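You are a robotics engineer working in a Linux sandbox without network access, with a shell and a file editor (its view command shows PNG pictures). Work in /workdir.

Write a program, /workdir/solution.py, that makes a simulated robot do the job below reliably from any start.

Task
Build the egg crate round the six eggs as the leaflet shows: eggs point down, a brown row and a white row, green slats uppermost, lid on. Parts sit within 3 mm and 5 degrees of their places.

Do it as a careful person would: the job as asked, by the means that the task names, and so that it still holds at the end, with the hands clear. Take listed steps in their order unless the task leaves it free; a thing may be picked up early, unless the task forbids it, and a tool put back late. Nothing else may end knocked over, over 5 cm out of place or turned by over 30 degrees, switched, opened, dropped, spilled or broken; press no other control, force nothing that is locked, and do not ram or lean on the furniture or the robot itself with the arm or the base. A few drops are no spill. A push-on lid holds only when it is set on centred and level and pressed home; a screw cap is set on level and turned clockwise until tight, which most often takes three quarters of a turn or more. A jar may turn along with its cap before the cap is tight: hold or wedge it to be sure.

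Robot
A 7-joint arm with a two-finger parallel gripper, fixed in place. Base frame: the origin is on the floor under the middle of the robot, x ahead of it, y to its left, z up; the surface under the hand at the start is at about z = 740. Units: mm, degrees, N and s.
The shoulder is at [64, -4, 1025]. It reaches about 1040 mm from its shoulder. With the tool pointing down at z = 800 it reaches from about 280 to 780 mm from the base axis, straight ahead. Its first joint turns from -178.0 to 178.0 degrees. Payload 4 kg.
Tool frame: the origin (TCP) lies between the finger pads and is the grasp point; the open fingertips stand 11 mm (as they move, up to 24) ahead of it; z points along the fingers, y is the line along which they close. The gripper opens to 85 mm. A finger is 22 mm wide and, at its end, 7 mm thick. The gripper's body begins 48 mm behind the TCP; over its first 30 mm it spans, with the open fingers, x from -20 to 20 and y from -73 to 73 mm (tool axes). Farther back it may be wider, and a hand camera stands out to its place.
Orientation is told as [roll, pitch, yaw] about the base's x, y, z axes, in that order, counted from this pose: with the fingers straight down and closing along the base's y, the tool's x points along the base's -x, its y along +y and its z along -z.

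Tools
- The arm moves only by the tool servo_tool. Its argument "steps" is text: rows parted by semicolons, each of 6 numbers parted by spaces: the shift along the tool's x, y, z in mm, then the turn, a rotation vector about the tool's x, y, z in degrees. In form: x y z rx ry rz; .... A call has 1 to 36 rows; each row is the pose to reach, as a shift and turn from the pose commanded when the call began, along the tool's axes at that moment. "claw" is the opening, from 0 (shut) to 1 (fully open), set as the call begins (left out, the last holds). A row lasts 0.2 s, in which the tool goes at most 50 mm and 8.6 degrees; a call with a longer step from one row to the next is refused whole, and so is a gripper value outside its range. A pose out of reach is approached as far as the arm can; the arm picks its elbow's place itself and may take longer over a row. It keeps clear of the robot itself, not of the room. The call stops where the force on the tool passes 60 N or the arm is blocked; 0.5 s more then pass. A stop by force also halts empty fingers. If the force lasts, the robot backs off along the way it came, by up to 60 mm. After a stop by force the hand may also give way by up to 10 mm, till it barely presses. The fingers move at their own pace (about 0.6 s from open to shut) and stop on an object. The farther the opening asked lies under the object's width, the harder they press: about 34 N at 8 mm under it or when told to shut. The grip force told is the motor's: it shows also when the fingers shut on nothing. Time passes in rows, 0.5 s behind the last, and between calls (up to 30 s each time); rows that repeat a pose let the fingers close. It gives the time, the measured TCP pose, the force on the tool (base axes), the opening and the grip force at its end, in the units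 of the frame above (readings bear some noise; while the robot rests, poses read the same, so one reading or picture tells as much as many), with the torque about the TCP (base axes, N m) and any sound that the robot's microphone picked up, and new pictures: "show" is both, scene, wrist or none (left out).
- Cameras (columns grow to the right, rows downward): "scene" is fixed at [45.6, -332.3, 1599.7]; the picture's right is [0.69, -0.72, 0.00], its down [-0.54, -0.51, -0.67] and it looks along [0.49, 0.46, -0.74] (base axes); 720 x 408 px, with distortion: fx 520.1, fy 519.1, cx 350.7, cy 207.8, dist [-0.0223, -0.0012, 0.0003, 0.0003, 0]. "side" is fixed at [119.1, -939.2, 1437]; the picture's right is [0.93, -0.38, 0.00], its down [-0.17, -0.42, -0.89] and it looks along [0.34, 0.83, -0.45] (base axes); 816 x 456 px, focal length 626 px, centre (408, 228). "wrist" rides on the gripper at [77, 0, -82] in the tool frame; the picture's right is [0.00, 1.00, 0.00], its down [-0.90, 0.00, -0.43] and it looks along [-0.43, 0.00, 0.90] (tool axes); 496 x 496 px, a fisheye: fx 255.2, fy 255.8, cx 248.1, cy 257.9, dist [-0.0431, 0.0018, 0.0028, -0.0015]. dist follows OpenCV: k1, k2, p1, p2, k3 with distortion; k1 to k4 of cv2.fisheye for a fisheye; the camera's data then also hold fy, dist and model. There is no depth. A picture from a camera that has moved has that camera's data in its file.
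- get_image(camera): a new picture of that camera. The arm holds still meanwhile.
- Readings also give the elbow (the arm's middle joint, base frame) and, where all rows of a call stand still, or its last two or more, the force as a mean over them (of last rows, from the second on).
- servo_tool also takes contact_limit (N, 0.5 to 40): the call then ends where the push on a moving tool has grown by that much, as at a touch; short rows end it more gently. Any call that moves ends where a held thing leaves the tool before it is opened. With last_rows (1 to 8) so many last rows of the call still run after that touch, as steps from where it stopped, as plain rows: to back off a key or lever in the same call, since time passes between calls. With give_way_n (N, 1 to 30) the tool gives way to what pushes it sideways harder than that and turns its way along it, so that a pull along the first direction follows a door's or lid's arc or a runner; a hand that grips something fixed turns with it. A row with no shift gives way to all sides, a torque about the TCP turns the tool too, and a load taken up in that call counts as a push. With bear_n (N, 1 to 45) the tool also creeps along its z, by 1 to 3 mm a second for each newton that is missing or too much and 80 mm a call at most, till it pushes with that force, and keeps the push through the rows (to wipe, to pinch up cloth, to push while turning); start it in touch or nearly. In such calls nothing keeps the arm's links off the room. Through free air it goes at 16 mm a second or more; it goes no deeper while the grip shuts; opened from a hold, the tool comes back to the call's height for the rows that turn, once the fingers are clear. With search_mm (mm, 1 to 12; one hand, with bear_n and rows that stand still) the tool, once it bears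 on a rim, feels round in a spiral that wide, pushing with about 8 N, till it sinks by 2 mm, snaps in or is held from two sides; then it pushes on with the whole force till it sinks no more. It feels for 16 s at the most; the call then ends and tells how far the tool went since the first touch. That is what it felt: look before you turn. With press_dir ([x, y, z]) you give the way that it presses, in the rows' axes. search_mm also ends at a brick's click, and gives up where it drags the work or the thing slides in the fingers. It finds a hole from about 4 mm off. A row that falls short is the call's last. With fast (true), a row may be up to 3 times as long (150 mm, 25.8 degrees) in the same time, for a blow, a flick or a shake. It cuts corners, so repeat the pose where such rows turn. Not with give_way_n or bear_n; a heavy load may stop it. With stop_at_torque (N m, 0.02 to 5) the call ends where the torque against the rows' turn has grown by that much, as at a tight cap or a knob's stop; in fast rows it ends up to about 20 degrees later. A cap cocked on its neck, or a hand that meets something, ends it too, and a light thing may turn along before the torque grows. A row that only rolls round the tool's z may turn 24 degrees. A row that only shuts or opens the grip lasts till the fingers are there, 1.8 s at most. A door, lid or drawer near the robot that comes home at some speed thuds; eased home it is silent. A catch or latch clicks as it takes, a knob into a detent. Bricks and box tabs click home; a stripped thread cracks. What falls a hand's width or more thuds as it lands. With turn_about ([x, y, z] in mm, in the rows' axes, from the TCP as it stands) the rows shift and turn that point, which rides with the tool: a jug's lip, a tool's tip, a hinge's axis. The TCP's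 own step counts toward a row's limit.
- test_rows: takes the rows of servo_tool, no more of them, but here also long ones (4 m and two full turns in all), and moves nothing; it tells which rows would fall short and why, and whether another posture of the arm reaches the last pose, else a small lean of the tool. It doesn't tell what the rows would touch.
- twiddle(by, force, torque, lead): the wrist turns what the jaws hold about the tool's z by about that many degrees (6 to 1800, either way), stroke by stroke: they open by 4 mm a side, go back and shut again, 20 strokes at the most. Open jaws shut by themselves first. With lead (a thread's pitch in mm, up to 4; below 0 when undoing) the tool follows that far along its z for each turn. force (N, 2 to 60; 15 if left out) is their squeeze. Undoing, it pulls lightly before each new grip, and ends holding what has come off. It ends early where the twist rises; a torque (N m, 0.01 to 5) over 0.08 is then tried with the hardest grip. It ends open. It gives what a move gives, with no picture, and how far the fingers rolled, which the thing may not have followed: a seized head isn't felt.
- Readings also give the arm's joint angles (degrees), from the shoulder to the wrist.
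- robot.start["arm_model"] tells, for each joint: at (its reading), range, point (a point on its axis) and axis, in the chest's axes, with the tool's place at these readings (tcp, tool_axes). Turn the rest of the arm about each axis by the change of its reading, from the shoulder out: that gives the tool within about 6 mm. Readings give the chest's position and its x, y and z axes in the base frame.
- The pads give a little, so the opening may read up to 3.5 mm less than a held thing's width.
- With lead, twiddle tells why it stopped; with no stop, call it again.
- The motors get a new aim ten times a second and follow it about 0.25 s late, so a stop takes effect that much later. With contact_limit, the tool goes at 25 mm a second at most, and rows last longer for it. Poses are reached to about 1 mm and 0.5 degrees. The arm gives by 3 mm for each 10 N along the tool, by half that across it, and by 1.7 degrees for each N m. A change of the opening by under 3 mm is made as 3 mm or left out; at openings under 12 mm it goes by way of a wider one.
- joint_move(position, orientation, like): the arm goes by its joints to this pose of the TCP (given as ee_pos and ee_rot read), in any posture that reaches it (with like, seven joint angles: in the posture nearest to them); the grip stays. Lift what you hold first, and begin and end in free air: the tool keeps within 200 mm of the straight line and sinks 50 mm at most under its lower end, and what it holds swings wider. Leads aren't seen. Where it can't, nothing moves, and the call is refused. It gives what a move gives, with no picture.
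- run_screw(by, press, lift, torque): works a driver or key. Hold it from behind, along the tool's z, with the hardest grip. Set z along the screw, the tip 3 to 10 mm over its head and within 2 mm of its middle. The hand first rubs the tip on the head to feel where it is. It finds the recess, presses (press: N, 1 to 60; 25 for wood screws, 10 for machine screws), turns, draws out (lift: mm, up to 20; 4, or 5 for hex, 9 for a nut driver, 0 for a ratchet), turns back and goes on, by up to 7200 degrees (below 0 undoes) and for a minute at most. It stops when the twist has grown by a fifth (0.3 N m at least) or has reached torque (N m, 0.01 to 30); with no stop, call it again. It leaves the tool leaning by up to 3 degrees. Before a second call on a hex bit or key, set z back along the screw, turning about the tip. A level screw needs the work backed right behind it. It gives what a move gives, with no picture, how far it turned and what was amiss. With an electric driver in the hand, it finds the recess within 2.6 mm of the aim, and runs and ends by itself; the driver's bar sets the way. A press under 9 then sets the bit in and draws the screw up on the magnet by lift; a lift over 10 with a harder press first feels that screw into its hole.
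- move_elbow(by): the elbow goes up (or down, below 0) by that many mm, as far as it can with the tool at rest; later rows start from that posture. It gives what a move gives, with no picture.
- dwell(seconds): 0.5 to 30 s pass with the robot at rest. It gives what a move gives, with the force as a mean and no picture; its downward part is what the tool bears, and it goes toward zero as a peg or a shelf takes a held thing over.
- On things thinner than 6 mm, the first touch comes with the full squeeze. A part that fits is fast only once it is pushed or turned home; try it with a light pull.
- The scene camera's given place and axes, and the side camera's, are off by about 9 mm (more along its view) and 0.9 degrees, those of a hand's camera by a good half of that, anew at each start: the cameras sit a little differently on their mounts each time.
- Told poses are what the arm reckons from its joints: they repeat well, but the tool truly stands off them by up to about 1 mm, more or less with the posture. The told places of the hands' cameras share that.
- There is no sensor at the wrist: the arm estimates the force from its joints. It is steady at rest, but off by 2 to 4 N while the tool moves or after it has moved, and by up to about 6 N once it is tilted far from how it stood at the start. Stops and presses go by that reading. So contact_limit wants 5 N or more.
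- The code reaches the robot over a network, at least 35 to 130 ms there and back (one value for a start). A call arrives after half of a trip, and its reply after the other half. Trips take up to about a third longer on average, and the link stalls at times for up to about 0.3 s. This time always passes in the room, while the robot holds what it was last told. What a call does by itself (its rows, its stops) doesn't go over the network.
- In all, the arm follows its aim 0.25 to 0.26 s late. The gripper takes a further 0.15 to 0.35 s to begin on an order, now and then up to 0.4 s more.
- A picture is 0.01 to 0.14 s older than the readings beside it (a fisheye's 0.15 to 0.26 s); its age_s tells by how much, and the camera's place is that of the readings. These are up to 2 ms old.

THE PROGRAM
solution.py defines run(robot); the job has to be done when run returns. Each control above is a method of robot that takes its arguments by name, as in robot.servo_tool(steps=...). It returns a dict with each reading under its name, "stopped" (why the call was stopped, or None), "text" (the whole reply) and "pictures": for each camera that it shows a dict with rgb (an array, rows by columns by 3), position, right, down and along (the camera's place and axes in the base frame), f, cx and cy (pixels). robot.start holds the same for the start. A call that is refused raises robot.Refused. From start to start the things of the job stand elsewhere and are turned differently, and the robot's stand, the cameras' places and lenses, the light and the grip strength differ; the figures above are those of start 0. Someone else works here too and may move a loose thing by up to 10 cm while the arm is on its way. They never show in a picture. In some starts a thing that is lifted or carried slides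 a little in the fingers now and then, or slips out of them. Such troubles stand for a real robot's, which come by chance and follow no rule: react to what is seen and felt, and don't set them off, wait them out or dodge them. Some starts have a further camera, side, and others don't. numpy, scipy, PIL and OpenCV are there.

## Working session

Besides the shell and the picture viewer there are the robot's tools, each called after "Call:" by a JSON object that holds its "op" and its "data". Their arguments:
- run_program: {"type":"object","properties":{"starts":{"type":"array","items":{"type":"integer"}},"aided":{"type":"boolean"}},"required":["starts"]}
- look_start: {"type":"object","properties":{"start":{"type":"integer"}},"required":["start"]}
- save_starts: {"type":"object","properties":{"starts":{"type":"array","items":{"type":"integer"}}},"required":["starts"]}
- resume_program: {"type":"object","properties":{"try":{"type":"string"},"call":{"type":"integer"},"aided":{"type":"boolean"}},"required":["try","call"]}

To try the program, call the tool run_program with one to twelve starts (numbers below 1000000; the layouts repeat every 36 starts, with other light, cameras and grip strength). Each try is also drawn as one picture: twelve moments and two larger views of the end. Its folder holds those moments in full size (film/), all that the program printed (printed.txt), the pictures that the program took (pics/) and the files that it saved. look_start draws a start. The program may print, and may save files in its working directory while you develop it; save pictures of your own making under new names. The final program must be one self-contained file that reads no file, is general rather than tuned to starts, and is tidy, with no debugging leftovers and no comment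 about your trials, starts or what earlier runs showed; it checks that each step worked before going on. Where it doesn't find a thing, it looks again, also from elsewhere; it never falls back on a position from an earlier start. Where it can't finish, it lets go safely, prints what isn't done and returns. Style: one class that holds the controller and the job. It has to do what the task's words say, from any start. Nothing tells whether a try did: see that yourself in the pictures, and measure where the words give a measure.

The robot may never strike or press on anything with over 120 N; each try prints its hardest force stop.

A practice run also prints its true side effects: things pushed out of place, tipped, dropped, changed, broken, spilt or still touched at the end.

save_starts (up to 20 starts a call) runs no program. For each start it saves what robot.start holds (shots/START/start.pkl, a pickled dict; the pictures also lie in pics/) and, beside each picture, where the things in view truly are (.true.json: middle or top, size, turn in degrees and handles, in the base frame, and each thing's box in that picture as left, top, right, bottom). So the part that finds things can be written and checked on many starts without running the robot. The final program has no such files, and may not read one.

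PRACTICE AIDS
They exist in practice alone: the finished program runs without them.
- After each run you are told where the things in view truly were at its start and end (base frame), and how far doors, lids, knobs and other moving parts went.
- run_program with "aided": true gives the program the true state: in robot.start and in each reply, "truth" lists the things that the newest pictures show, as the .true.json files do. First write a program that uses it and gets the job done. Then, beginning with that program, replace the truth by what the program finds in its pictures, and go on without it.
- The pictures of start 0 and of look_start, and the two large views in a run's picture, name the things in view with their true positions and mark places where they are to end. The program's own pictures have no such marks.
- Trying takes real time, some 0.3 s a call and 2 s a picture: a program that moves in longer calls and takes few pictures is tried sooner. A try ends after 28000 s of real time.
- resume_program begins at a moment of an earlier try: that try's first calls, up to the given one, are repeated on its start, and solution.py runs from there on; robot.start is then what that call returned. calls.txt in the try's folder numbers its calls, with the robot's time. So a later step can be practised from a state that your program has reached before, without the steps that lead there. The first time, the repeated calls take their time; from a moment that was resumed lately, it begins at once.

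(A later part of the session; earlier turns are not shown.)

```bash
cd /workdir; ls; wc -l src/*.py; cat build.sh; cat src/a_core.py
```

```text
base.py
build.sh
cal0.npy
cal0b.npy
cal1.py
cal2.py
cam.py
dev.py
e1.py
e10.py
e2.py
e3.py
e4.py
e5.py
e6.py
e7.py
e8.py
e9.py
egst.py
m0.npy
mont.py
off.py
ov.py
pics
r1.py
r2.py
r3.py
r4.py
raw.py
runs
shots
solution.py
src
src_bak1
src_bak2
src_bak3
src_bak4
src_bak5
st.sh
start0
sub.py
t1.py
t10.py
t11.py
t2.py
t3.py
t4.py
t5.py
t6.py
t7.py
t8.py
t9.py
tab.py
u1.py
u2.py
u3.py
u4.py
u5.py
v
x1.py
x10.py
x2.py
x3.py
x4.py
x5.py
x6.py
x7.py
x8.py
x9.py
  384 src/a_core.py
  205 src/b_models.py
  767 src/c_job.py
  266 src/c_lost.py
   70 src/d_end.py
   56 src/z_dev.py
 1748 total
cd /workdir; cat src/a_core.py src/b_models.py src/c_job.py src/c_lost.py src/d_end.py src/z_dev.py $1 > solution.py; python3 -m pyflakes solution.py 2>/dev/null; python3 -c "import ast;ast.parse(open('solution.py').read())"
"""Builds the egg crate: dividers, eggs, plain slats, green slats, lid.

Everything is found with the hand camera, by fitting the edges of box models
to its pictures. Lengths are in mm, angles in degrees, poses are 4 x 4 matrices.
"""
from contextlib import suppress
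from functools import lru_cache
from itertools import chain, product
from types import SimpleNamespace as Record

import cv2
import numpy as np
from scipy.optimize import least_squares
from scipy.spatial.transform import Rotation

# ---------------------------------------------------------------- poses


def shift(x=0.0, y=0.0, z=0.0):
    pose = np.eye(4)
    pose[:3, 3] = x, y, z
    return pose


def turn(x=0.0, y=0.0, z=0.0):
    """The pose of a rotation vector."""
    pose = np.eye(4)
    pose[:3, :3] = cv2.Rodrigues(np.radians([float(x), float(y), float(z)]))[0]
    return pose


def step_pose(six):
    return shift(*six[:3]) @ turn(*six[3:])


def step_between(a, b):
    """The shift and rotation vector, in a's axes, that lead from a to b."""
    d = inv(a) @ b
    return np.r_[d[:3, 3], Rotation.from_matrix(d[:3, :3]).as_rotvec(degrees=True)]


def inv(pose):
    out = np.eye(4)
    out[:3, :3] = pose[:3, :3].T
    out[:3, 3] = -pose[:3, :3].T @ pose[:3, 3]
    return out


def carry(pose, points):
    return np.asarray(points, float) @ pose[:3, :3].T + pose[:3, 3]


def heading(pose):
    return np.degrees(np.arctan2(pose[1, 0], pose[0, 0]))


def wrap(angle, period=360.0):
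    return (angle + period / 2) % period - period / 2


def norm(vectors):
    return np.linalg.norm(vectors, axis=-1)


def apart(points, distance, count):
    """The first few of the points that lie this far from each other."""
    chosen = []
    while len(points) and len(chosen) < count:
        chosen.append(points[0])
        points = points[norm(points - points[0]) > distance]
    return chosen


# ---------------------------------------------------------------- models

# How the top of a box looks against what lies beside it. BLANK has no edges;
# SHELL differs in hue above all, FAINT in hue or in brightness.
BLANK, ANY, LIGHT, DARK, GREEN, SHELL, FAINT = range(7)


def mirrored(rows, axes=(0, 1)):
    """Boxes (x0, x1, y0, y1, z0, z1, tone) together with their mirror images."""
    rows = [list(row) for row in rows]
    for axis in axes:
        i = 2 * axis
        rows += [r[:i] + [-r[i + 1], -r[i]] + r[i + 2:] for r in rows if r[i] != -r[i + 1]]
    return rows


def make_model(rows, rings=(), spacing=4.0):
    """Points on the outer edges of a set of boxes and on rings (x, y, z, radius, tone).

    Each point has its tangent, the level direction away from the face that it
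    bounds (out) and that face's tone. A ring bounds a hole, or with a negative
    radius a disc.
    """
    rows = np.array(rows, float).reshape(-1, 7)
    low, high = rows[:, 0:6:2], rows[:, 1:6:2]
    axes = np.eye(3)
    found = []
    for lo, hi, tone in zip(low, high, rows[:, 6]):
        for a, s, t in product(range(3), (-1, 1), (-1, 1)):
            b, c = ((1, 2), (0, 2), (0, 1))[a]
            length = hi[a] - lo[a]
            if tone == BLANK or length < 3:
                continue
            n = max(2, round(length / spacing))
            p = np.tile(lo, (n, 1))
            p[:, a] += length * (np.arange(n) + 0.5) / n
            p[:, b], p[:, c] = (lo, hi)[s > 0][b], (lo, hi)[t > 0][c]
            for i, j in ((1, 1), (1, -1), (-1, 1)):
                probe = (p + 0.2 * (i * s * axes[b] + j * t * axes[c]))[:, None]
                p = p[~((probe > low - 0.01) & (probe < high + 0.01)).all(2).any(1)]
            top = c == 2 and t > 0
            found += [np.r_[q, axes[a], s * axes[b], t * axes[c], tone if top else ANY, top] for q in p]
    for x, y, z, radius, tone in rings:
        n = max(10, round(2 * np.pi * abs(radius) / spacing))
        for angle in 2 * np.pi * np.arange(n) / n:
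            r = np.array([np.cos(angle), np.sin(angle), 0])
            found.append(np.r_[[x, y, z] + radius * r, -r[1], r[0], 0, -r, axes[2], tone, True])
    found = np.array(found).reshape(-1, 14)
    return Record(low=low, high=high, points=found[:, 0:3], tangent=found[:, 3:6], out=found[:, 6:9],
                  up=found[:, 9:12], tone=found[:, 12].astype(int), top=found[:, 13] > 0)


def some_edges(model, keep):
    return Record(**{k: v if k in ('low', 'high') else v[keep] for k, v in vars(model).items()})


def toned(model, tone):
    """The model with this tone on all edges but those of eggs."""
    return Record(**{**vars(model), 'tone': np.where(model.tone == SHELL, SHELL, tone)})


def joined(members):
    """One model made of several (model, pose), which are turned by right angles only."""
    moved = []
    for model, pose in members:
        corners = carry(pose, model.low), carry(pose, model.high)
        axes = {name: getattr(model, name) @ pose[:3, :3].T for name in ('tangent', 'out', 'up')}
        moved.append({**vars(model), **axes, 'points': carry(pose, model.points),
                      'low': np.minimum(*corners), 'high': np.maximum(*corners)})
    return Record(**{name: np.concatenate([m[name] for m in moved]) for name in moved[0]})


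def tipped(model, pose, tone):
    """The edges of a model at this pose that bound it as seen from above."""
    out, up = model.out @ pose[:3, :3].T, model.up @ pose[:3, :3].T
    out, up = (np.where(out[:, 2:] > up[:, 2:], a, b) for a, b in ((up, out), (out, up)))
    points = carry(pose, model.points)
    points[:, 2] = 3 * np.round(points[:, 2] / 3)
    return Record(points=points, out=out, top=(up[:, 2] > 0.3) & (out[:, 2] < 0.3), tone=np.full(len(out), tone))


def bulk(model):
    """The box round a model."""
    return Record(low=model.low.min(0, keepdims=True), high=model.high.max(0, keepdims=True))


def corners(model):
    return np.concatenate([np.where(upper, model.high, model.low) for upper in product((False, True), repeat=3)])


def meet(first, second, pose):
    """Whether two models run into each other, with the second at this pose in the first."""
    for model, other, placed in (first, second, pose), (second, first, inv(pose)):
        points = carry(placed, np.r_[other.points, corners(other)])
        points = points[((points > model.low.min(0)) & (points < model.high.max(0))).all(1)][:, None]
        if ((points > model.low) & (points < model.high)).all(2).any():
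            return True
    return False


def hidden(points, eye, solids):
    """Which points are hidden from the eye by the solids, given as (model, pose)."""
    out = np.zeros(len(points), bool)
    for model, pose in solids:
        back = inv(pose)
        start = carry(back, points)[:, None]
        ray = carry(back, eye) - start + 1e-9
        a, b = (model.low - start) / ray, (model.high - start) / ray
        enter, leave = np.minimum(a, b).max(2), np.maximum(a, b).min(2)
        out |= ((enter < leave) & (leave > 0) & (enter < 1)).any(1)
    return out


# ---------------------------------------------------------------- pictures


def project(view, points):
    """Pixels of points given in the fisheye camera's axes."""
    r = np.hypot(points[..., 0], points[..., 1]) + 1e-9
    t = np.arctan2(r, points[..., 2])
    k, s = view.dist, t * t
    bent = t * (1 + s * (k[0] + s * (k[1] + s * (k[2] + s * k[3]))))
    return points[..., :2] * (bent / r)[..., None] * view.focal + view.centre


def sample(image, pixels):
    return cv2.remap(image, pixels.astype(np.float32), None, cv2.INTER_LINEAR)


def in_lens(view, pixels, margin):
    size = np.array(view.mask.shape[::-1])
    return norm(pixels - size / 2) < size.min() / 2 - margin


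def in_picture(view, pixels, margin=6):
    """Which pixels lie in the lens's circle and are not masked."""
    column, row = (np.clip(pixels[..., i] + 0.5, 0, n - 1).astype(int) for i, n in enumerate(view.mask.shape[::-1]))
    return in_lens(view, pixels, margin) & (view.mask[row, column] > 0)


def contrast(change, mean, tone):
    """The strength of an edge, from the colour change toward a face of this tone and the mean colour."""
    level = mean.mean(-1) + 15
    light = change.mean(-1) / level
    share = change / (mean + 15)
    green = share[..., 1] - share[..., 0]
    either = np.sqrt(light ** 2 + green ** 2)
    if tone == GREEN:
        return np.maximum(1.5 * green, 0.3 * either * (light > 0))
    if tone in (SHELL, FAINT):
        hue = np.sqrt((0.5 * light) ** 2 + (3 * green) ** 2 + (share[..., 2] - share[..., 1]) ** 2)
        return hue if tone == SHELL else np.maximum(hue, either)
    return either if tone == ANY else either * ((light > 0) == (tone == LIGHT))


def edge_tracks(view, model, in_camera, solids, reach):
    """For the model's visible edge points, the edge strength along a short track across the edge."""
    points = carry(in_camera, model.points)
    pixels = project(view, points)
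    along = project(view, carry(in_camera, model.points + 0.1 * model.tangent)) - pixels
    scale = norm(along)
    along /= scale[:, None] + 1e-9
    across = along[:, ::-1] * [1, -1]
    outward = project(view, carry(in_camera, model.points + 0.1 * model.out)) - pixels
    across *= np.where((across * outward).sum(1) > 0, -1, 1)[:, None]
    lifted = carry(in_camera, model.points + 0.15 * (model.out + model.up))
    keep = in_picture(view, pixels, reach + 3) & (scale > 0.03 * view.focal[0] / norm(points))
    keep[keep] = ~hidden(lifted[keep], np.zeros(3), [(model, in_camera)] + solids)
    index = np.flatnonzero(keep)
    offsets = np.arange(-reach - 1, reach + 1.1, 0.5)
    strength = np.zeros((len(index), len(offsets) - 2))
    if len(index):
        track = pixels[index, None] + offsets[:, None] * across[index, None]
        colour = sum(sample(view.image, track + s * along[index, None]) for s in (-1, 0, 1)) / 3
        change, mean = colour[:, 2:] - colour[:, :-2], (colour[:, 2:] + colour[:, :-2]) / 2
        mean = (mean + mean.mean(1, keepdims=True)) / 2
        for tone in set(model.tone[index]):
            rows = model.tone[index] == tone
            strength[rows] = contrast(change[rows], mean[rows], tone)
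    return Record(view=view, index=index, points=model.points[index], pixels=pixels[index],
                  across=across[index], offsets=offsets[1:-1], strength=strength)


def best_edges(tracks, spread):
    """For each track the offset of the likeliest edge, and how much it is to be trusted."""
    s = tracks.strength
    mid, left, right = s[:, 1:-1], s[:, :-2], s[:, 2:]
    offsets = tracks.offsets[1:-1]
    peak = (mid >= left) & (mid > right)
    merit = peak * np.tanh(mid / 0.25) * np.exp(-0.5 * (offsets / spread) ** 2)
    rows, best = np.arange(len(s)), merit.argmax(1)
    a, b, c = left[rows, best], mid[rows, best], right[rows, best]
    offset = offsets[best] + 0.25 * (a - c) / np.minimum(a - 2 * b + c, -1e-9) * peak[rows, best]
    return offset, np.clip((b - 0.025) / 0.08, 0, 1) * peak[rows, best]


def fit(scene, looseness, spreads=(3, 2, 1.5, 1, 1)):
    """Fits numbers so that model edges lie on picture edges.

    scene(numbers) lists (view, model, pose in the camera, solids in the camera);
    looseness says how far each number may be expected to lie from zero. Returns
    the numbers, the share of the visible edge points that found an edge, and
    their count.
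    """
    looseness = np.array(looseness, float)
    numbers = np.zeros(len(looseness))
    for spread in spreads:
        tracks = [edge_tracks(*entry, reach=int(2 * spread + 1)) for entry in scene(numbers)]
        edges = [best_edges(t, spread) for t in tracks]
        target, trust = (np.concatenate(column) for column in zip(*edges))

        def offsets(x):
            return np.concatenate([((project(t.view, carry(entry[2], t.points)) - t.pixels) * t.across).sum(1)
                                   for t, entry in zip(tracks, scene(x))])

        slope = np.array([offsets(numbers + 0.01 * e) / 0.01 for e in np.eye(len(numbers))]).T
        change = np.zeros(len(numbers))
        for scale in (1.0, 0.6, 0.4, 0.4):
            weight = trust / (1 + ((target - slope @ change) / (scale * spread)) ** 2) ** 2
            normal = (slope.T * weight) @ slope + np.diag(looseness ** -2)
            change = np.linalg.solve(normal, (slope.T * weight) @ target - numbers / looseness ** 2)
        numbers = numbers + change
    hits = trust * (np.abs(target - slope @ change) < 0.8)
    return Record(numbers=numbers, share=hits.sum() / max(len(hits), 1), count=len(hits))


def search(shots, models, guess, span, swing, cell):
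    """Slides and turns models over the table; returns the best score and pose of each.

    shots lists (view, camera pose, solids that hide the table in it). The
    pictures are laid flat at each height at which a model has top edges.
    """
    half = int(span / cell) + 1
    radius = max(norm(model.points[:, :2]).max() for model in models)
    margin = int(radius / cell) + 2
    line = np.arange(-half - margin, half + margin + 1) * cell
    grid = np.stack(np.meshgrid(guess[0, 3] + line, guess[1, 3] + line, [0.0], indexing='ij'), -1)[:, :, 0]
    layers, maps = {}, {}

    def layer(height):
        if height not in layers:
            layers[height] = []
            points = grid + [0, 0, guess[2, 3] + height]
            for view, camera, solids in shots:
                local = carry(inv(camera), points)
                pixels = project(view, local)
                flat = cv2.GaussianBlur(sample(view.image, pixels), (0, 0), 0.6)
                coarse = points[::4, ::4]
                free = ~hidden(coarse.reshape(-1, 3), camera[:3, 3], solids).reshape(coarse.shape[:2])
                free = np.kron(free, np.ones((4, 4), bool))[:len(line), :len(line)]
                clear = cv2.erode((in_picture(view, pixels) & free).astype(np.uint8), None)
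                weight = clear * (norm(local) / 300) ** -4
                layers[height].append((flat, np.gradient(flat, axis=(0, 1)), weight.astype(np.float32)))
        return layers[height]

    def evidence(height, sector, tone):
        if (height, sector, tone) not in maps:
            angle = sector * np.pi / 8
            total, weights = 0, 1e-6
            for flat, (dx, dy), weight in layer(height):
                change = -np.float32(np.cos(angle)) * dx - np.float32(np.sin(angle)) * dy
                sideways = np.float32(np.sin(angle)) * dx - np.float32(np.cos(angle)) * dy
                strength = contrast(change, flat, tone) - 0.7 * contrast(sideways, flat, FAINT if tone == FAINT else ANY)
                total = total + weight * np.tanh(np.maximum(strength, 0) / 0.12)
                weights = weights + weight
            mean = (total / weights).astype(np.float32)
            maps[height, sector, tone] = mean - cv2.blur(mean, (15, 15))
        return maps[height, sector, tone]

    def best_shift(model, yaw):
        spin = turn(z=heading(guess) + yaw)
        cells = np.rint(carry(spin, model.points)[:, :2] / cell).astype(int) + margin
        out = carry(spin, model.out)
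        sectors = np.rint(np.arctan2(out[:, 1], out[:, 0]) * 8 / np.pi).astype(int) % 16
        score = np.zeros((size, size), np.float32)
        for (i, j), height, sector, tone in zip(cells, model.points[:, 2], sectors, model.tone):
            score += evidence(height, sector, tone)[i:i + size, j:j + size]
        i, j = np.unravel_index(score.argmax(), score.shape)
        place = guess[:3, 3] + [(i - half) * cell, (j - half) * cell, 0]
        return Record(score=score[i, j] / len(cells), pose=shift(*place) @ spin)

    size = 2 * half + 1
    step = np.degrees(1.5 * cell / radius)
    yaws = step * np.arange(-(swing // step), swing // step + 1)
    most = 300 if len(models) == 1 else 60
    models = [some_edges(model, np.flatnonzero(model.top)[::max(1, model.top.sum() // most)]) for model in models]
    return [max((best_shift(model, yaw) for yaw in yaws), key=lambda found: found.score) for model in models]


def tint(colours):
    logs = np.log(colours + 10)
    return logs - logs.mean(-1, keepdims=True)


def egg_likeness(shots, points, colour):
    """For points in space, how much the pictures show a blob of an egg's size and this colour there."""
    around = np.radians(np.arange(0, 360, 20))
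    ring = np.stack([np.cos(around), np.sin(around)], -1)
    total, weights = 0, 1e-6
    for view, camera, solids in shots:
        local = carry(inv(camera), points)
        pixels, scale = project(view, local), view.focal[0] / norm(local)
        image = cv2.GaussianBlur(view.image, (0, 0), 1)
        inner, outer = (sample(image, pixels[:, None] + r * scale[:, None, None] * ring) for r in (15, 31))
        alike = np.exp(-(norm(tint(inner) - tint(colour)) / 0.2) ** 2)
        marks = alike * np.tanh(contrast(inner - outer, (inner + outer) / 2, SHELL) / 0.25)
        weight = in_lens(view, pixels, 20) * ~hidden(points, camera[:3, 3], solids) * scale ** 2
        total, weights = total + weight * (marks.mean(1) - marks.std(1) / 2), weights + weight
    return total / (weights + 0.1)
```

```bash
cd /workdir; cat src/b_models.py
```

```text
# ---------------------------------------------------------------- the kit
# Each thing's origin lies in the middle of its underside, x along its length.

TABLE = 740.0
GROOVE, FLOOR, LID_SEAT, POST_TOP, PEG_TOP = 6.0, 18.0, 79.5, 79.7, 93.0
CELLS = [(x, y) for y in (-28, 28) for x in (-56, 0, 56)]
PEGS = [(x, y) for x in (-90.5, 90.5) for y in (-62.5, 62.5)]
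NESTS = [(x, y) for x in (-76, 0, 76) for y in (-38, 38)]
RACK_FLOOR, RACK_PITCH = 8.0, 44.0
EGG_FOOT, EGG_RADIUS, EGG_MIDDLE, EGG_WAIST, EGG_HEIGHT = 8.0, 21.5, 28.0, 33.0, 56.5
EGG_PIVOT = 19.5  # an egg in a hole tilts about the point this far above its tip
SLAT_HEIGHT, LID_THICKNESS, HANDLE_TOP = 30.0, 8.0, 32.0
ACROSS = turn(z=-90)

FRAME = make_model(mirrored([
    (-98, 98, -70, 70, 0, GROOVE, ANY),
    (-98, 98, 56, 70, GROOVE, FLOOR, LIGHT), (84, 98, -56, 56, GROOVE, FLOOR, LIGHT),
    (-25.7, 25.7, 2.3, 56, GROOVE, FLOOR, LIGHT), (30.3, 84, 2.3, 56, GROOVE, FLOOR, LIGHT),
    (83, 98, 55, 70, FLOOR, POST_TOP, ANY), (78, 83, 63.5, 70, FLOOR, POST_TOP, ANY),
    (91.5, 98, 50, 55, FLOOR, POST_TOP, ANY), (78, 84.5, 50, 55, FLOOR, POST_TOP, ANY),
    (78, 83, 55, 56.5, FLOOR, POST_TOP, ANY), (87.5, 93.5, 59.5, 65.5, POST_TOP, PEG_TOP, BLANK),
]), [(x, y, FLOOR, 15, LIGHT) for x, y in CELLS])

LID = make_model([(-102, 102, -74, 74, 0, LID_THICKNESS, ANY), (-45, 45, -8, 8, LID_THICKNESS, 27, GREEN),
                  (-42, 42, -5, 5, 27, HANDLE_TOP, BLANK)], [(x, y, LID_THICKNESS, 3.2, LIGHT) for x, y in PEGS])

TRAY = make_model([(-104, 104, -64, 64, 0, FLOOR, ANY)], [(x, y, FLOOR, 15, LIGHT) for x, y in NESTS])

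EGG = make_model([(-22, 22, -12, 12, 14, 48, BLANK), (-12, 12, -22, 22, 14, 48, BLANK),
                  (-18, 18, -18, 18, 10, 50, BLANK), (-11, 11, -11, 11, 0, 57, BLANK)],
                 [(0, 0, EGG_WAIST, -EGG_RADIUS, SHELL)])

LONG_DIVIDER = make_model(mirrored([(-83, 83, -2, 2, 0, 14, LIGHT), (-25.5, 25.5, -2, 2, 14, 28, LIGHT),
                                    (30.5, 83, -2, 2, 14, 28, LIGHT)]), spacing=2)

CROSS_DIVIDER = make_model(mirrored([(-55, 55, -2, 2, 14, 28, LIGHT), (2.5, 55, -2, 2, 0, 14, LIGHT)]), spacing=2)


def slat_model(length, tone):
    ear = length / 2 - 15
    return make_model(mirrored([(-ear, ear, -3, 3, 4, 26, tone), (ear, length / 2, -3, 3, 0, SLAT_HEIGHT, tone)]),
                      spacing=2)


def rack_model(length, slots):
    """A rack; its origin lies under the first slot, and the others follow along y."""
    half, end = length / 2, RACK_PITCH * (slots - 1) + 14
    pegs = [(half - 18, half, y - 9.5, y + 9.5, RACK_FLOOR, 20, BLANK) for y in RACK_PITCH * np.arange(slots)]
    return make_model(mirrored([(-half, half, -14, end, 0, RACK_FLOOR, DARK), (half, half + 2, -14, end, 0, 21, BLANK),
                                (half + 2, half + 8.3, -14, end, 0, 20.4, DARK)] + pegs, (0,)))


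def rack_slot(number):
    return shift(0, RACK_PITCH * number, RACK_FLOOR)


@lru_cache(None)
def egg_shell():
    """Points all over an egg that stands on its point, and their normals."""
    up, around = (np.ravel(a) for a in np.meshgrid(np.radians(range(-90, 91, 3)), np.radians(range(0, 360, 4))))
    sphere = np.stack([np.cos(up) * np.cos(around), np.cos(up) * np.sin(around), np.sin(up)], -1)
    axes = np.where(up[:, None] > 0, [EGG_RADIUS, EGG_RADIUS, EGG_HEIGHT - EGG_WAIST], [EGG_RADIUS, EGG_RADIUS, EGG_WAIST])
    return sphere * axes + [0, 0, EGG_WAIST], sphere / axes / norm(sphere / axes)[:, None]


def egg_outline(eye):
    """The outline of an egg, seen from an eye given in the egg's axes."""
    points, normals = egg_shell()
    sight = [0, 0, EGG_WAIST] - eye
    sideways = np.linalg.svd([sight])[2][1:]
    around = np.radians(np.arange(0, 360, 6))
    flat = (points - eye) @ sideways.T / ((points - eye) @ sight)[:, None]
    outermost = (flat @ [np.cos(around), np.sin(around)]).argmax(0)
    points, normals = points[outermost], normals[outermost]
    tangent = np.cross(normals, eye - points)
    low = np.array([(-19, -7, 28), (-7, -19, 28), (-14, -14, 26), (-11, -11, 15), (-6, -6, 5)], float)
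    high = np.array([(19, 7, 38), (7, 19, 38), (14, 14, 39), (11, 11, 47), (6, 6, 53)], float)
    return Record(low=low, high=high, points=points, tangent=tangent / norm(tangent)[:, None], out=normals,
                  up=0 * normals, tone=np.full(len(points), SHELL), top=np.ones(len(points), bool))


# ---------------------------------------------------------------- the robot

DOWN = np.diag([-1.0, 1.0, -1.0, 1.0])
SHOULDER = np.array([60.0, 0.0, 1025.0])
UPPER_ARM, FOREARM, WRIST_TO_TCP = 420.8, 314.3, 309.0
FULL_OPENING = 85.0
FOLDED, REACH = 280.0, 724.0  # the least and the most from the shoulder to the wrist
TRAVEL_HEIGHT, HIGH = 150.0, 220.0  # at the second, a part on end is clear of everything
APPROACH = 25.0


def tip_length(opening):
    """How far the fingertips stand ahead of the TCP."""
    return np.sqrt(57.15 ** 2 - (opening / 2 - 5.2) ** 2) - 33.15


@lru_cache(None)
def hand_model(opening):
    """The fingers, the gripper's body and the camera, in the tool's axes."""
    w, tip = opening / 2, tip_length(opening)
    return make_model(mirrored([
        (-11.5, 11.5, w, w + 8, tip - 40, tip + 0.5, ANY), (-14.5, 14.5, w, w + 15, tip - 50, tip - 9, ANY),
        (-20, 20, 0, w + 30, -50, tip - 42, ANY), (-20, 20, 0, 64 + w / 4, -80, -36, ANY),
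        (-40, 40, -45, 45, -160, -80, ANY), (40, 100, -25, 25, -160, -100, ANY)], (1,)), spacing=8)


def stretch(tool):
    """The distance from the shoulder to the wrist, with the tool at this pose."""
    return norm(carry(tool, [0, 0, -WRIST_TO_TCP]) - SHOULDER)


def within_reach(tool):
    """The pose, moved toward the robot or away from it as far as is needed to reach it."""
    return shift(*turn(z=bearing(tool))[:3, 0] * (np.clip(stretch(tool), FOLDED, REACH) - stretch(tool))) @ tool


def tool_yaw(tool):
    return np.degrees(np.arctan2(-tool[0, 1], tool[1, 1]))


def bearing(tool):
    x, y, _ = carry(tool, [0, 0, -WRIST_TO_TCP]) - SHOULDER
    return np.degrees(np.arctan2(y, x))


def wrist_roll(tool):
    """About where the last joint stands; it cannot pass from one end of this range to the other."""
    return wrap(tool_yaw(tool) - bearing(tool) + 180)


def strain(tool):
    """How near the arm comes to a limit with the tool at this pose and the elbow up; 1 is at the limit."""
    length = stretch(tool)
    if tool[2, 2] > -0.45 or not FOLDED < length < REACH:
        return np.inf
    slope = np.arccos((carry(tool, [0, 0, -WRIST_TO_TCP]) - SHOULDER)[2] / length)
    slope += np.arccos((length ** 2 + FOREARM ** 2 - UPPER_ARM ** 2) / (2 * length * FOREARM))
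    wrist = inv(turn(z=bearing(tool)) @ turn(y=np.degrees(slope))) @ tool @ turn(z=180)
    twist, bend, roll = Rotation.from_matrix(wrist[:3, :3]).as_euler('ZYZ', degrees=True)
    return max(abs(length - 510) / 210, abs(twist) / 100, abs(bend - 59) / 49, abs(roll) / 160,
               abs(wrist_roll(tool)) / 140, abs(roll + wrist_roll(tool)) / 120, (1 + tool[2, 2]) / 0.55)


def grip_pose(along, height, lean, opening):
    """The tool in a thing's axes, with its fingertips at this place; it leans toward the thing's +x."""
    return shift(along, 0, height) @ DOWN @ turn(y=lean) @ shift(z=-tip_length(opening))




# ---------------------------------------------------------------- fallen things


def turned(thing, pose, rotation):
    """The pose of a thing, turned about its middle."""
    middle = shift(z=EGG_MIDDLE if thing.model is EGG else thing.pivot)
    return pose @ middle @ rotation @ inv(middle)


def tilted_about_y(pose):
    """The same pose of an egg, with its y axis level."""
    x, y, z = pose[:3, 2]
    return shift(*pose[:3, 3]) @ turn(z=np.degrees(np.arctan2(y, x))) @ turn(y=np.degrees(np.arctan2(np.hypot(x, y), z)))


def matches(thing, pose, goal):
    """Whether a thing at this pose stands as at the goal, either way round."""
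    half, height = (0, EGG_WAIST) if thing.model is EGG else (thing.model.high[:, 0].max(), thing.pivot)
    ends = np.array([(-half, 0, height), (half, 0, height)])
    off = min(norm(carry(pose, ends) - carry(goal, order)).max() for order in (ends, ends[::-1]))
    return off < 4.5 and pose[2, 2] > 0.95


def part_grips(part):
    """All grips on a slat or divider, by its faces or by its edges, in its own axes."""
    grips = []
    places = [along for along in (-42, -12, 12, 42) if abs(along) < part.model.high[:, 0].max() - 27]
    for side, facing, lean, along in product(range(0, 360, 90), (0, 180), range(-45, 46, 15), places):
        by_edges = side % 180 > 0
        width = 2 * (part.top - part.pivot) if by_edges else part.width
        depths = (9, 5, part.width / 2) if by_edges else (6, 0, -5)
        corner = 11 * np.sign(lean) * np.cos(np.radians(lean)), 11 * np.sin(np.radians(abs(lean)))
        for (shallow, depth), (tight, room) in product(enumerate(depths), enumerate((18, 9))):
            tool = (shift(along, 0, part.pivot) @ turn(x=side) @ turn(z=facing)
                    @ grip_pose(-corner[0], corner[1] - depth, lean, width))
            grips.append(Record(tool=tool, width=width, opening=width + room, by_edges=by_edges, free=None,
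                                drawback=0.15 * shallow + 0.3 * tight + abs(along) / 150))
    return grips


def egg_grips(pose):
    """All grips with level fingers on an egg at this pose, in its own axes. Those square to its axis are best."""
    grips = []
    shell = egg_shell()[0]
    for yaw, lean in product(range(0, 360, 15), range(-60, 61, 10)):
        axes = inv(pose) @ turn(z=heading(pose @ turn(z=90)) + yaw) @ DOWN @ turn(y=lean)
        axes[:3, 3] = 0
        across = shell @ axes[:3, 1]
        middle, width = (shell[across.argmax()] + shell[across.argmin()]) / 2, np.ptp(across)
        for (shallow, depth), (tight, room) in product(enumerate((10, 4)), enumerate((16, 8))):
            tool = shift(*middle) @ axes @ shift(z=depth - tip_length(width))
            grips.append(Record(tool=tool, width=width, opening=width + room, by_edges=False, free=None,
                                drawback=0.15 * shallow + 0.3 * tight + (width - 2 * EGG_RADIUS) / 10))
    return grips
```

```bash
cd /workdir; sed -n 1,400p src/c_job.py
```

```text
# ---------------------------------------------------------------- the job

# How far each of x, y, z, roll, pitch and yaw may be expected to be off in a fit.
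STANDING, IN_SLOT, SET_IN = (4, 4, 0.5, 0.1, 0.1, 2), (0.5, 0.7, 0.1, 0.1, 0.1, 0.4), (1, 1, 3, 0.3, 1.5, 0.5)
IN_HAND, CARRIED, SLID = (1, 0.5, 0.3, 0.2, 0.2, 0.3), (0.5, 0.05, 0.3, 0.02, 0.2, 0.02), (3, 0.5, 3, 0.3, 2, 0.5)
LEANING, ON_TABLE = (0.01, 0.01, 0.5, 10, 10, 0.01), (1, 1, 0.1, 0.1, 0.1, 0.5)
UNCALIBRATED, FALLEN, FALLEN_EGG = (8, 8, 15, 1.5, 1.5, 3), (6, 6, 6, 12, 6, 4), (6, 6, 6, 20, 20, 0.01)
FLAT, AS_FOUND, FIXED = (3, 0.01, 3, 0.01, 3, 0.01), (0.7, 0.7, 0.7, 0.03, 0.03, 0.03), (0.01,) * 6
# How far off, in pixels, edges are looked for in each round of a fit.
WIDE, NARROW = (6, 4, 3, 2, 1.5, 1, 1), (3, 2, 1.5, 1, 1)


class EggCrate:
    """The controller and the job. A step that has not worked raises RuntimeError."""

    def __init__(self, robot):
        self.robot = robot
        self.reply = robot.start
        self.aim = self.tool()
        self.told_mount = inv(self.aim) @ self.told_camera(robot.start['pictures']['wrist'])
        self.mount = self.told_mount
        self.table = TABLE
        self.views = []
        self.things = []
        self.failed = []  # tool poses of grips on fallen things that have not worked
        self.held, self.held_width = None, 0
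        self.frame = self.add('frame', FRAME, signed=True, yaw=-90, swing=90)
        self.lid = self.add('lid', LID, yaw=-135, swing=90, width=16, place=shift(z=LID_SEAT))
        self.tray = self.add('egg tray', TRAY, signed=True, yaw=0, swing=90)
        self.eggs = [self.add('egg', EGG, self.tray, shift(x, y, EGG_FOOT), width=2 * EGG_RADIUS, pivot=EGG_PIVOT)
                     for x, y in NESTS]
        self.long_rack, long_slats = self.add_rack('long', 165, [shift(y=60), shift(y=-60)])
        self.short_rack, short_slats = self.add_rack('short', 109, [shift(x) @ ACROSS for x in (-88, 88)])
        self.slats = long_slats[:2] + short_slats[:2] + long_slats[2:] + short_slats[2:]
        self.dividers = [self.add('long divider', LONG_DIVIDER, self.long_rack, rack_slot(4), width=4, top=28, pivot=14,
                                  rim=FLOOR, place=shift(z=GROOVE), along=0, steepest=25, gap=0, notched=True)]
        self.dividers += [self.add('cross divider', CROSS_DIVIDER, self.short_rack, rack_slot(slot), width=4, top=28,
                                   pivot=14, rim=GROOVE + 14, place=shift(x, 0, GROOVE) @ ACROSS, along=22, steepest=15,
                                   gap=0, notched=True) for slot, x in ((4, -28), (5, 28))]

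    # ------------------------------------------------------------ what is where

    def add(self, name, model, parent=None, pose=None, signed=False, pivot=0, notched=False, **facts):
        """A thing; its pose counts from the hand if it is held, else from its parent or from the world."""
        self.things.append(Record(name=name, model=model, parent=parent, pose=pose, home=(parent, pose), signed=signed,
                                  pivot=pivot, notched=notched, fallen=False, done=False, **facts))
        return self.things[-1]

    def add_rack(self, size, length, sides):
        """A rack and its four slats. Plain ones are let go with a gap under them, so that the fingers miss the eggs."""
        long = size == 'long'
        rack = self.add(f'{size} rack', rack_model(length, 5 if long else 6), signed=True, yaw=-90, swing=60)
        layers = ('plain', LIGHT, FLOOR, 23 if long else 9), ('green', GREEN, FLOOR + SLAT_HEIGHT, 0)
        return rack, [self.add(f'{size} {colour} slat', slat_model(length, tone), rack, rack_slot(slot), width=6, top=26,
                               pivot=SLAT_HEIGHT / 2, rim=POST_TOP, place=shift(z=height) @ side, along=0,
                               steepest=40 if long else 15, gap=gap)
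                      for slot, ((colour, tone, height, gap), side) in enumerate(product(layers, sides))]

    def where(self, thing, tool=None):
        """A thing's pose in the world, or None if it has not been found."""
        if thing is self.held:
            return (self.tool() if tool is None else tool) @ thing.pose
        if thing.parent is None or thing.parent.pose is None:
            return None if thing.parent else thing.pose
        return thing.parent.pose @ thing.pose

    def put(self, thing, pose, tool=None):
        """Notes where a thing is in the world."""
        thing.pose = thing.pose @ inv(self.where(thing, tool)) @ pose

    def members(self, thing):
        """The thing and, for a rack or the tray, all that still stands in it."""
        return [thing] + [t for t in self.things if t.parent is thing and thing is not self.frame]

    def shape(self, thing, eye=None):
        """The model of a thing and its members; given an eye, with the eggs' outlines as seen from there."""
        members = [(t.model, np.eye(4) if t is thing else t.pose) for t in self.members(thing)]
        return joined([(egg_outline(carry(inv(pose), eye)) if model is EGG and eye is not None else model, pose)
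                       for model, pose in members])

    def others(self, thing, tool=None):
        """All else that has been found, as (model, pose)."""
        own = [id(t) for t in self.members(thing)]
        others = [(t.model, self.where(t, tool)) for t in self.things if id(t) not in own]
        return [solid for solid in others if solid[1] is not None]

    def level(self, pose, height=0.0):
        """The pose, set level at this height over the table."""
        return shift(pose[0, 3], pose[1, 3], self.table + height) @ turn(z=heading(pose))

    # ------------------------------------------------------------ moving

    def tool(self):
        """The measured pose of the tool."""
        pose = shift(*self.reply['ee_pos'])
        pose[:3, :3] = Rotation.from_euler('xyz', self.reply['ee_rot'], degrees=True).as_matrix()
        return pose @ DOWN

    def send(self, poses, **options):
        """Runs through the poses, one row each. Returns whether it stopped at a touch."""
        while poses:
            rows = []
            for pose in poses[:36]:
                rows.append(np.round(step_between(self.aim, pose), 1))
                if norm(rows[-1][3:]) > 150:
                    break
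            poses = poses[len(rows):]
            steps = '; '.join(' '.join(f'{value:.1f}' for value in row) for row in rows)
            try:
                self.reply = self.robot.servo_tool(steps=steps, **options)
            except self.robot.Refused as refusal:
                raise RuntimeError(f'a move was refused: {refusal}') from refusal
            short = 'out of reach' in self.reply['text']
            self.aim = self.tool() if self.reply['stopped'] or short else self.aim @ step_pose(rows[-1])
            dbg_call(self)
            if self.held and self.reply['grip_width'] < self.held_width - 2.5:
                self.held.pose, self.held.fallen, self.held = self.where(self.held), True, None
                raise RuntimeError('it has slipped out of the fingers')
            if self.reply['stopped']:
                if 'as much as was asked' in self.reply['stopped']:
                    return True
                raise RuntimeError(f'the arm {self.reply["stopped"]}')
            if short:
                dbg('LATE short', self.reply['text'][:700].replace('\n', ' | '))
                raise RuntimeError('the arm fell short')
        return False

    def move(self, *goals, pace=45.0, **options):
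        """Goes through the goals in free air, along straight lines, easing in and out."""
        if stretch(goals[-1]) > REACH + 4:
            raise RuntimeError('the place is out of reach')
        poses = [self.aim]
        for goal in goals:
            start = poses[-1]
            swing = wrist_roll(goal) + bearing(goal) - wrist_roll(start) - bearing(start)
            facing = shift(*-start[:3, 3]) @ start
            tilt = step_between(turn(z=swing) @ facing, goal)[3:]
            way = goal[:3, 3] - start[:3, 3]
            count = int(np.ceil(np.pi / 2 * max(norm(way) / pace, np.hypot(swing, norm(tilt)) / 7.5, 0.1)))
            poses += [shift(*start[:3, 3] + s * way) @ turn(z=s * swing) @ facing @ turn(*s * tilt)
                      for s in (1 - np.cos(np.pi * np.arange(1, count + 1) / count)) / 2]
        poses = [within_reach(pose) if stretch(pose) < FOLDED else pose for pose in poses]
        self.send(poses[1:] + poses[-1:], **options)
        if norm(step_between(self.aim, self.tool())) > 2.5:
            dbg('LATE', step_between(self.aim, self.tool()), self.reply['text'][:600].replace('\n', ' | '))
            self.send([self.aim] * 8)
        miss = step_between(self.aim, self.tool())
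        dbg('move', self.aim[:3, 3], round(tool_yaw(self.aim)), 'err', miss, 'st %.0f' % stretch(self.aim), 't', self.reply['time_s'])
        if norm(miss) > 4:
            raise RuntimeError('the arm is held back')
        self.aim = self.aim @ step_pose(0.15 * miss)

    def travel(self, goal, **options):
        """Goes up, across above everything, and down to the goal."""
        if norm(step_between(self.aim, goal)) < 20:
            return self.move(goal, **options)
        height = self.table + TRAVEL_HEIGHT
        lifted = [within_reach(shift(z=height - pose[2, 3]) @ pose) for pose in (self.aim, goal) if pose[2, 3] < height - 3]
        self.move(*lifted, goal, **options)

    def aloft(self, pose):
        """The tool upright and high over a pose."""
        return within_reach(shift(*pose[:2, 3], self.table + HIGH) @ turn(z=tool_yaw(pose)) @ DOWN)

    def rise(self):
        if self.aim[2, 3] < self.table + HIGH - 45:
            self.withdraw()
        self.move(self.aloft(self.aim))

    def swoop(self, goal, **options):
        """Like travel, for a hand that leans far or holds a part on end."""
        self.rise()
        self.move(self.aloft(goal), within_reach(shift(z=40) @ goal), goal, **options)

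    def unwind(self):
        """Takes the arm into its working posture, with the elbow up and the hand high over the table."""
        with suppress(RuntimeError):
            self.rise()
        for x in (520, 450, 380):
            try:
                self.reply = self.robot.joint_move(position=[x, 80, self.table + 290], orientation=[0, 10, 180],
                                                   like=[10, 20, 0, 85, 0, 65, -10])
            except self.robot.Refused as refusal:
                dbg('TROUBLE unwind', refusal)
                continue
            self.aim = self.tool()
            dbg('unwound', self.reply['joint angles'])
            return

    def withdraw(self, height=45):
        self.move(within_reach(shift(z=height) @ self.tool()), pace=15)

    def creep(self, goal, row=2.5, **options):
        """Goes straight to the goal in short rows. Returns whether it stopped at a touch."""
        step = step_between(self.aim, goal)
        count = int(np.ceil(max(norm(step[:3]) / row, norm(step[3:]) / 3, 1)))
        return self.send([self.aim @ step_pose(step * i / count) for i in range(1, count + 1)] + [goal], **options)

    def grip(self, opening):
        """Sets the fingers; returns their width."""
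        self.send([self.aim], claw=opening / FULL_OPENING)
        return self.reply['grip_width']

    def seize(self, thing, pick, width, slack=1.5):
        """Comes down to the pick pose and shuts the fingers on a thing of this width, gently on an egg."""
        self.creep(pick, contact_limit=10)
        found = self.grip(width - 5 if thing.model is EGG else 0)
        dbg('gripped', thing.name, found, self.reply['grasp_force'], step_between(pick, self.tool()))
        if not width - 3.5 < found < width + slack or self.reply['grasp_force'] < 2:
            self.grip(width + 12)
            thing.fallen = True
            raise RuntimeError('the fingers missed it')
        # The fingers have drawn the thing into their middle plane.
        miss = step_between(pick, self.tool()) * [1, 0, 1, 0, 1, 0]
        thing.pose, thing.parent, thing.fallen = inv(pick @ step_pose(miss)) @ self.where(thing), None, False
        self.held, self.held_width = thing, found

    def release(self, opening):
        self.held.pose, self.held = self.where(self.held), None
        self.grip(opening)

    # ------------------------------------------------------------ seeing

    @staticmethod
    def told_camera(picture):
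        pose = shift(*picture['position'])
        axes = np.array([picture['right'], picture['down'], picture['along']], float).T
        pose[:3, :3] = Rotation.from_matrix(axes).as_matrix()
        return pose

    def look(self):
        """A picture from the hand camera, with the tool's pose."""
        reply = self.robot.get_image(camera='wrist')
        picture = reply['pictures']['wrist']
        tool = self.told_camera(picture) @ inv(self.told_mount)
        tool[:3, 3] = self.reply['ee_pos']
        view = Record(image=cv2.GaussianBlur(picture['rgb'].astype(np.float32), (0, 0), 0.6), tool=tool,
                      mask=np.ones(picture['rgb'].shape[:2], np.uint8),
                      hand=hand_model(round(self.reply['grip_width'])), dist=np.array(picture['dist']),
                      focal=np.array([picture['f'], picture['fy']]), centre=np.array([picture['cx'], picture['cy']]))
        dbg_view(self, view, reply)
        return view

    def viewpoint(self, target, distance, yaw, lean):
        """The tool pose from which the camera looks at a point from this far."""
        tool = turn(z=yaw) @ DOWN @ turn(y=lean)
        return shift(*(target - carry(tool @ self.mount, [0, 0, distance]))) @ tool

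    def look_at(self, point, distance, nearer=0.0, aside=0.0):
        """Takes a picture of a point from above, leaning toward the robot as far as reach demands."""
        yaw = bearing(shift(*point))
        target = point + carry(turn(z=yaw), [-0.25 * distance - nearer, aside, 0])
        poses = [self.viewpoint(target, distance, yaw - 180, lean) for lean in range(20, 60, 5)]
        self.travel(within_reach(next((pose for pose in poses if stretch(pose) < REACH - 20), poses[-1])))
        return self.look()

    def watch(self, thing, distance):
        return self.look_at(carry(self.where(thing), self.shape(thing).points).mean(0), distance)

    def measure(self, thing, views, looseness, guess=None, spreads=NARROW, tone=ANY):
        """Fits a thing to views; returns its pose and how well it fits. Nothing is noted."""
        start = self.where(thing, views[0].tool) if guess is None else guess
        pivot = shift(*inv(thing.pose)[:3, 3]) if thing is self.held else shift(z=thing.pivot)
        shots = []
        for view in views:
            camera = inv(view.tool @ self.mount)
            model = self.shape(thing, inv(camera @ start)[:3, 3])
            solids = [(view.hand, view.tool)] + self.others(thing, view.tool)
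            model = model if thing.signed or tone is None else toned(model, tone)
            shots.append((view, model, camera, [(m, camera @ p) for m, p in solids]))

        def moved(numbers):
            return start @ pivot @ step_pose(numbers) @ inv(pivot)

        result = fit(lambda x: [(view, model, camera @ moved(x), solids) for view, model, camera, solids in shots],
                     looseness, spreads)
        dbg_fit(self, thing, shots, moved(result.numbers), result)
        return Record(pose=moved(result.numbers), change=result.numbers, share=result.share, count=result.count)

    def sweep(self, thing, views, guess, span, swing, cell):
        """Searches round a guess for a thing, leaving out where the frame, the racks and the tray stand."""
        taken = [(bulk(self.shape(t)), t.pose) for t in self.things
                 if t.signed and t is not thing and t.pose is not None]
        shots = [(v, v.tool @ self.mount, [(v.hand, v.tool)] + taken) for v in views]
        return search(shots, [self.shape(thing)], guess, span, swing, cell)[0].pose

    def refit(self, thing, view, looseness=STANDING, spreads=NARROW):
        """Finds a thing that stands by itself in a view. Returns how far off it was, or None."""
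        found = self.measure(thing, [view], looseness, spreads=spreads)
        if found.share < 0.55:
            guess = self.sweep(thing, [view], self.level(thing.pose), 130, 35, 2.0)
            found = max(found, self.measure(thing, [view], looseness, guess, WIDE), key=lambda f: f.share * (f.count > 40))
        if found.share < 0.4 or found.count < 40:
            return None
        off = norm(carry(found.pose, thing.model.points) - carry(thing.pose, thing.model.points)).max()
        thing.pose = found.pose if thing.fallen else self.level(found.pose, found.pose[2, 3] - self.table)
        if off > 8: dbg('MOVED', thing.name, off, thing.pose[:3, 3], self.reply['time_s'])
        return off

    def overview(self, x):
        ys = sorted((560, 230, -100), key=lambda y: abs(y - self.aim[1, 3] - 300 * np.sign(self.aim[1, 3] - 230)))
        views = []
        for y in ys:
            self.travel(within_reach(shift(x, y, self.table + 257) @ turn(z=-180) @ DOWN @ turn(y=20)))
            views.append(self.look())
        return views

    def find(self, thing, looseness=STANDING):
        """Searches the whole table for a thing and makes sure of it from close by."""
        for x in (None, 560, 400):
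            if x:
                self.views = self.overview(x)
            thing.pose = self.sweep(thing, self.views, shift(620, 280, self.table) @ turn(z=thing.yaw), 560, thing.swing, 4.0)
            view = self.watch(thing, 270)
            guesses = [shift(z=z) @ thing.pose for z in {-looseness[2], 0, looseness[2]}]
            found = max((self.measure(thing, [view], looseness, guess, WIDE) for guess in guesses), key=lambda f: f.share)
            thing.pose = found.pose
            if self.refit(thing, view, looseness, WIDE) is not None:
                return
        thing.pose = None
        raise RuntimeError(f'the {thing.name} is not to be seen')

    def locate(self, thing):
        """Looks at a thing where it was, and searches for it if it is not there."""
        if thing.pose is None or self.refit(thing, self.watch(thing, 300)) is None:
            self.find(thing)

    def hover(self, thing, pose, **options):
        """Goes to pose(), which depends on where a thing is, and follows the thing if it has been moved.

        Returns the picture from there.
        """
        for _ in range(5):
            self.travel(pose(), **options)
            view = self.look()
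            off = self.refit(thing, view)
            if off is not None and off < 5:
                return view
            if off is None or off > 15:
                self.locate(thing)
        raise RuntimeError(f'the {thing.name} cannot be made out')

    def calibrate(self):
        """Finds where the camera really sits on the hand, from the frame as seen from several sides."""
        frame = self.frame
        corners = np.array([(x, y, z) for x, y in PEGS for z in (FLOOR, 50)])
        self.mount = self.mount @ shift(z=frame.pose[2, 3] - self.table)
        frame.pose = self.level(frame.pose)
        sights = []
        for yaw, lean in (-180, 25), (-180, 0), (-100, 30), (-90, 0), (-15, 0), (-15, -20):
            self.travel(within_reach(self.viewpoint(carry(frame.pose, [0, 0, FLOOR]), 230, yaw, lean)))
            view = self.look()
            found = self.measure(frame, [view], UNCALIBRATED, self.sweep(frame, [view], frame.pose, 130, 35, 2.0), WIDE)
            if found.share > 0.55:
                frame.pose = self.level(found.pose)
                sights.append((view.tool, inv(view.tool @ self.mount) @ found.pose))

        def misses(x):
            stand = frame.pose @ shift(*x[6:9]) @ turn(z=x[9])
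            return np.ravel([carry(tool @ self.mount @ step_pose(x[:6]) @ seen, corners) - carry(stand, corners)
                             for tool, seen in sights])

        result = least_squares(misses, np.zeros(10)) if len(sights) >= 5 else None
        if result: dbg('calib', result.x, 'rms', np.sqrt((result.fun.reshape(len(sights), -1) ** 2).mean(1)))
        if result is None or result.fun.std() > 0.45:
            raise RuntimeError('the pictures of the frame do not agree')
        self.mount = self.mount @ step_pose(result.x[:6])
        frame.pose = frame.pose @ shift(*result.x[6:9]) @ turn(z=result.x[9])
        self.table = frame.pose[2, 3]

    def survey(self):
        self.grip(0)
        self.unwind()
        self.views = self.overview(476)
        self.find(self.frame, UNCALIBRATED)
        self.calibrate()
        for thing in (self.tray, self.short_rack, self.long_rack, self.lid):
            self.find(thing)
        self.sort_eggs()

    def sort_eggs(self):
        """Gives the three brownest eggs the near row and the others the far one."""
        for distance in (300, 350, 400, 270):
            view = self.watch(self.tray, distance)
            if self.refit(self.tray, view) is None:
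                self.find(self.tray)
                continue
            camera = view.tool @ self.mount
            spots = np.array([carry(self.where(egg), [(x, y, EGG_WAIST + 10) for x in (-6, 0, 6) for y in (-6, 0, 6)])
                              for egg in self.eggs])
            if hidden(spots.reshape(-1, 3), camera[:3, 3], [(view.hand, view.tool)]).any():
                continue
            colours = np.median(sample(view.image, project(view, carry(inv(camera), spots))), 1)
            blue = colours[:, 2] / colours[:, 0]
            order = np.argsort(blue)
            dbg('eggs', blue)
            if np.diff(blue[order]).argmax() == 2:
                self.eggs = [self.eggs[i] for i in order]
                for egg, cell, colour, name in zip(self.eggs, CELLS, colours[order], ['brown'] * 3 + ['white'] * 3):
                    egg.name, egg.colour, egg.place = f'{name} egg', colour, shift(*cell, EGG_FOOT)
```

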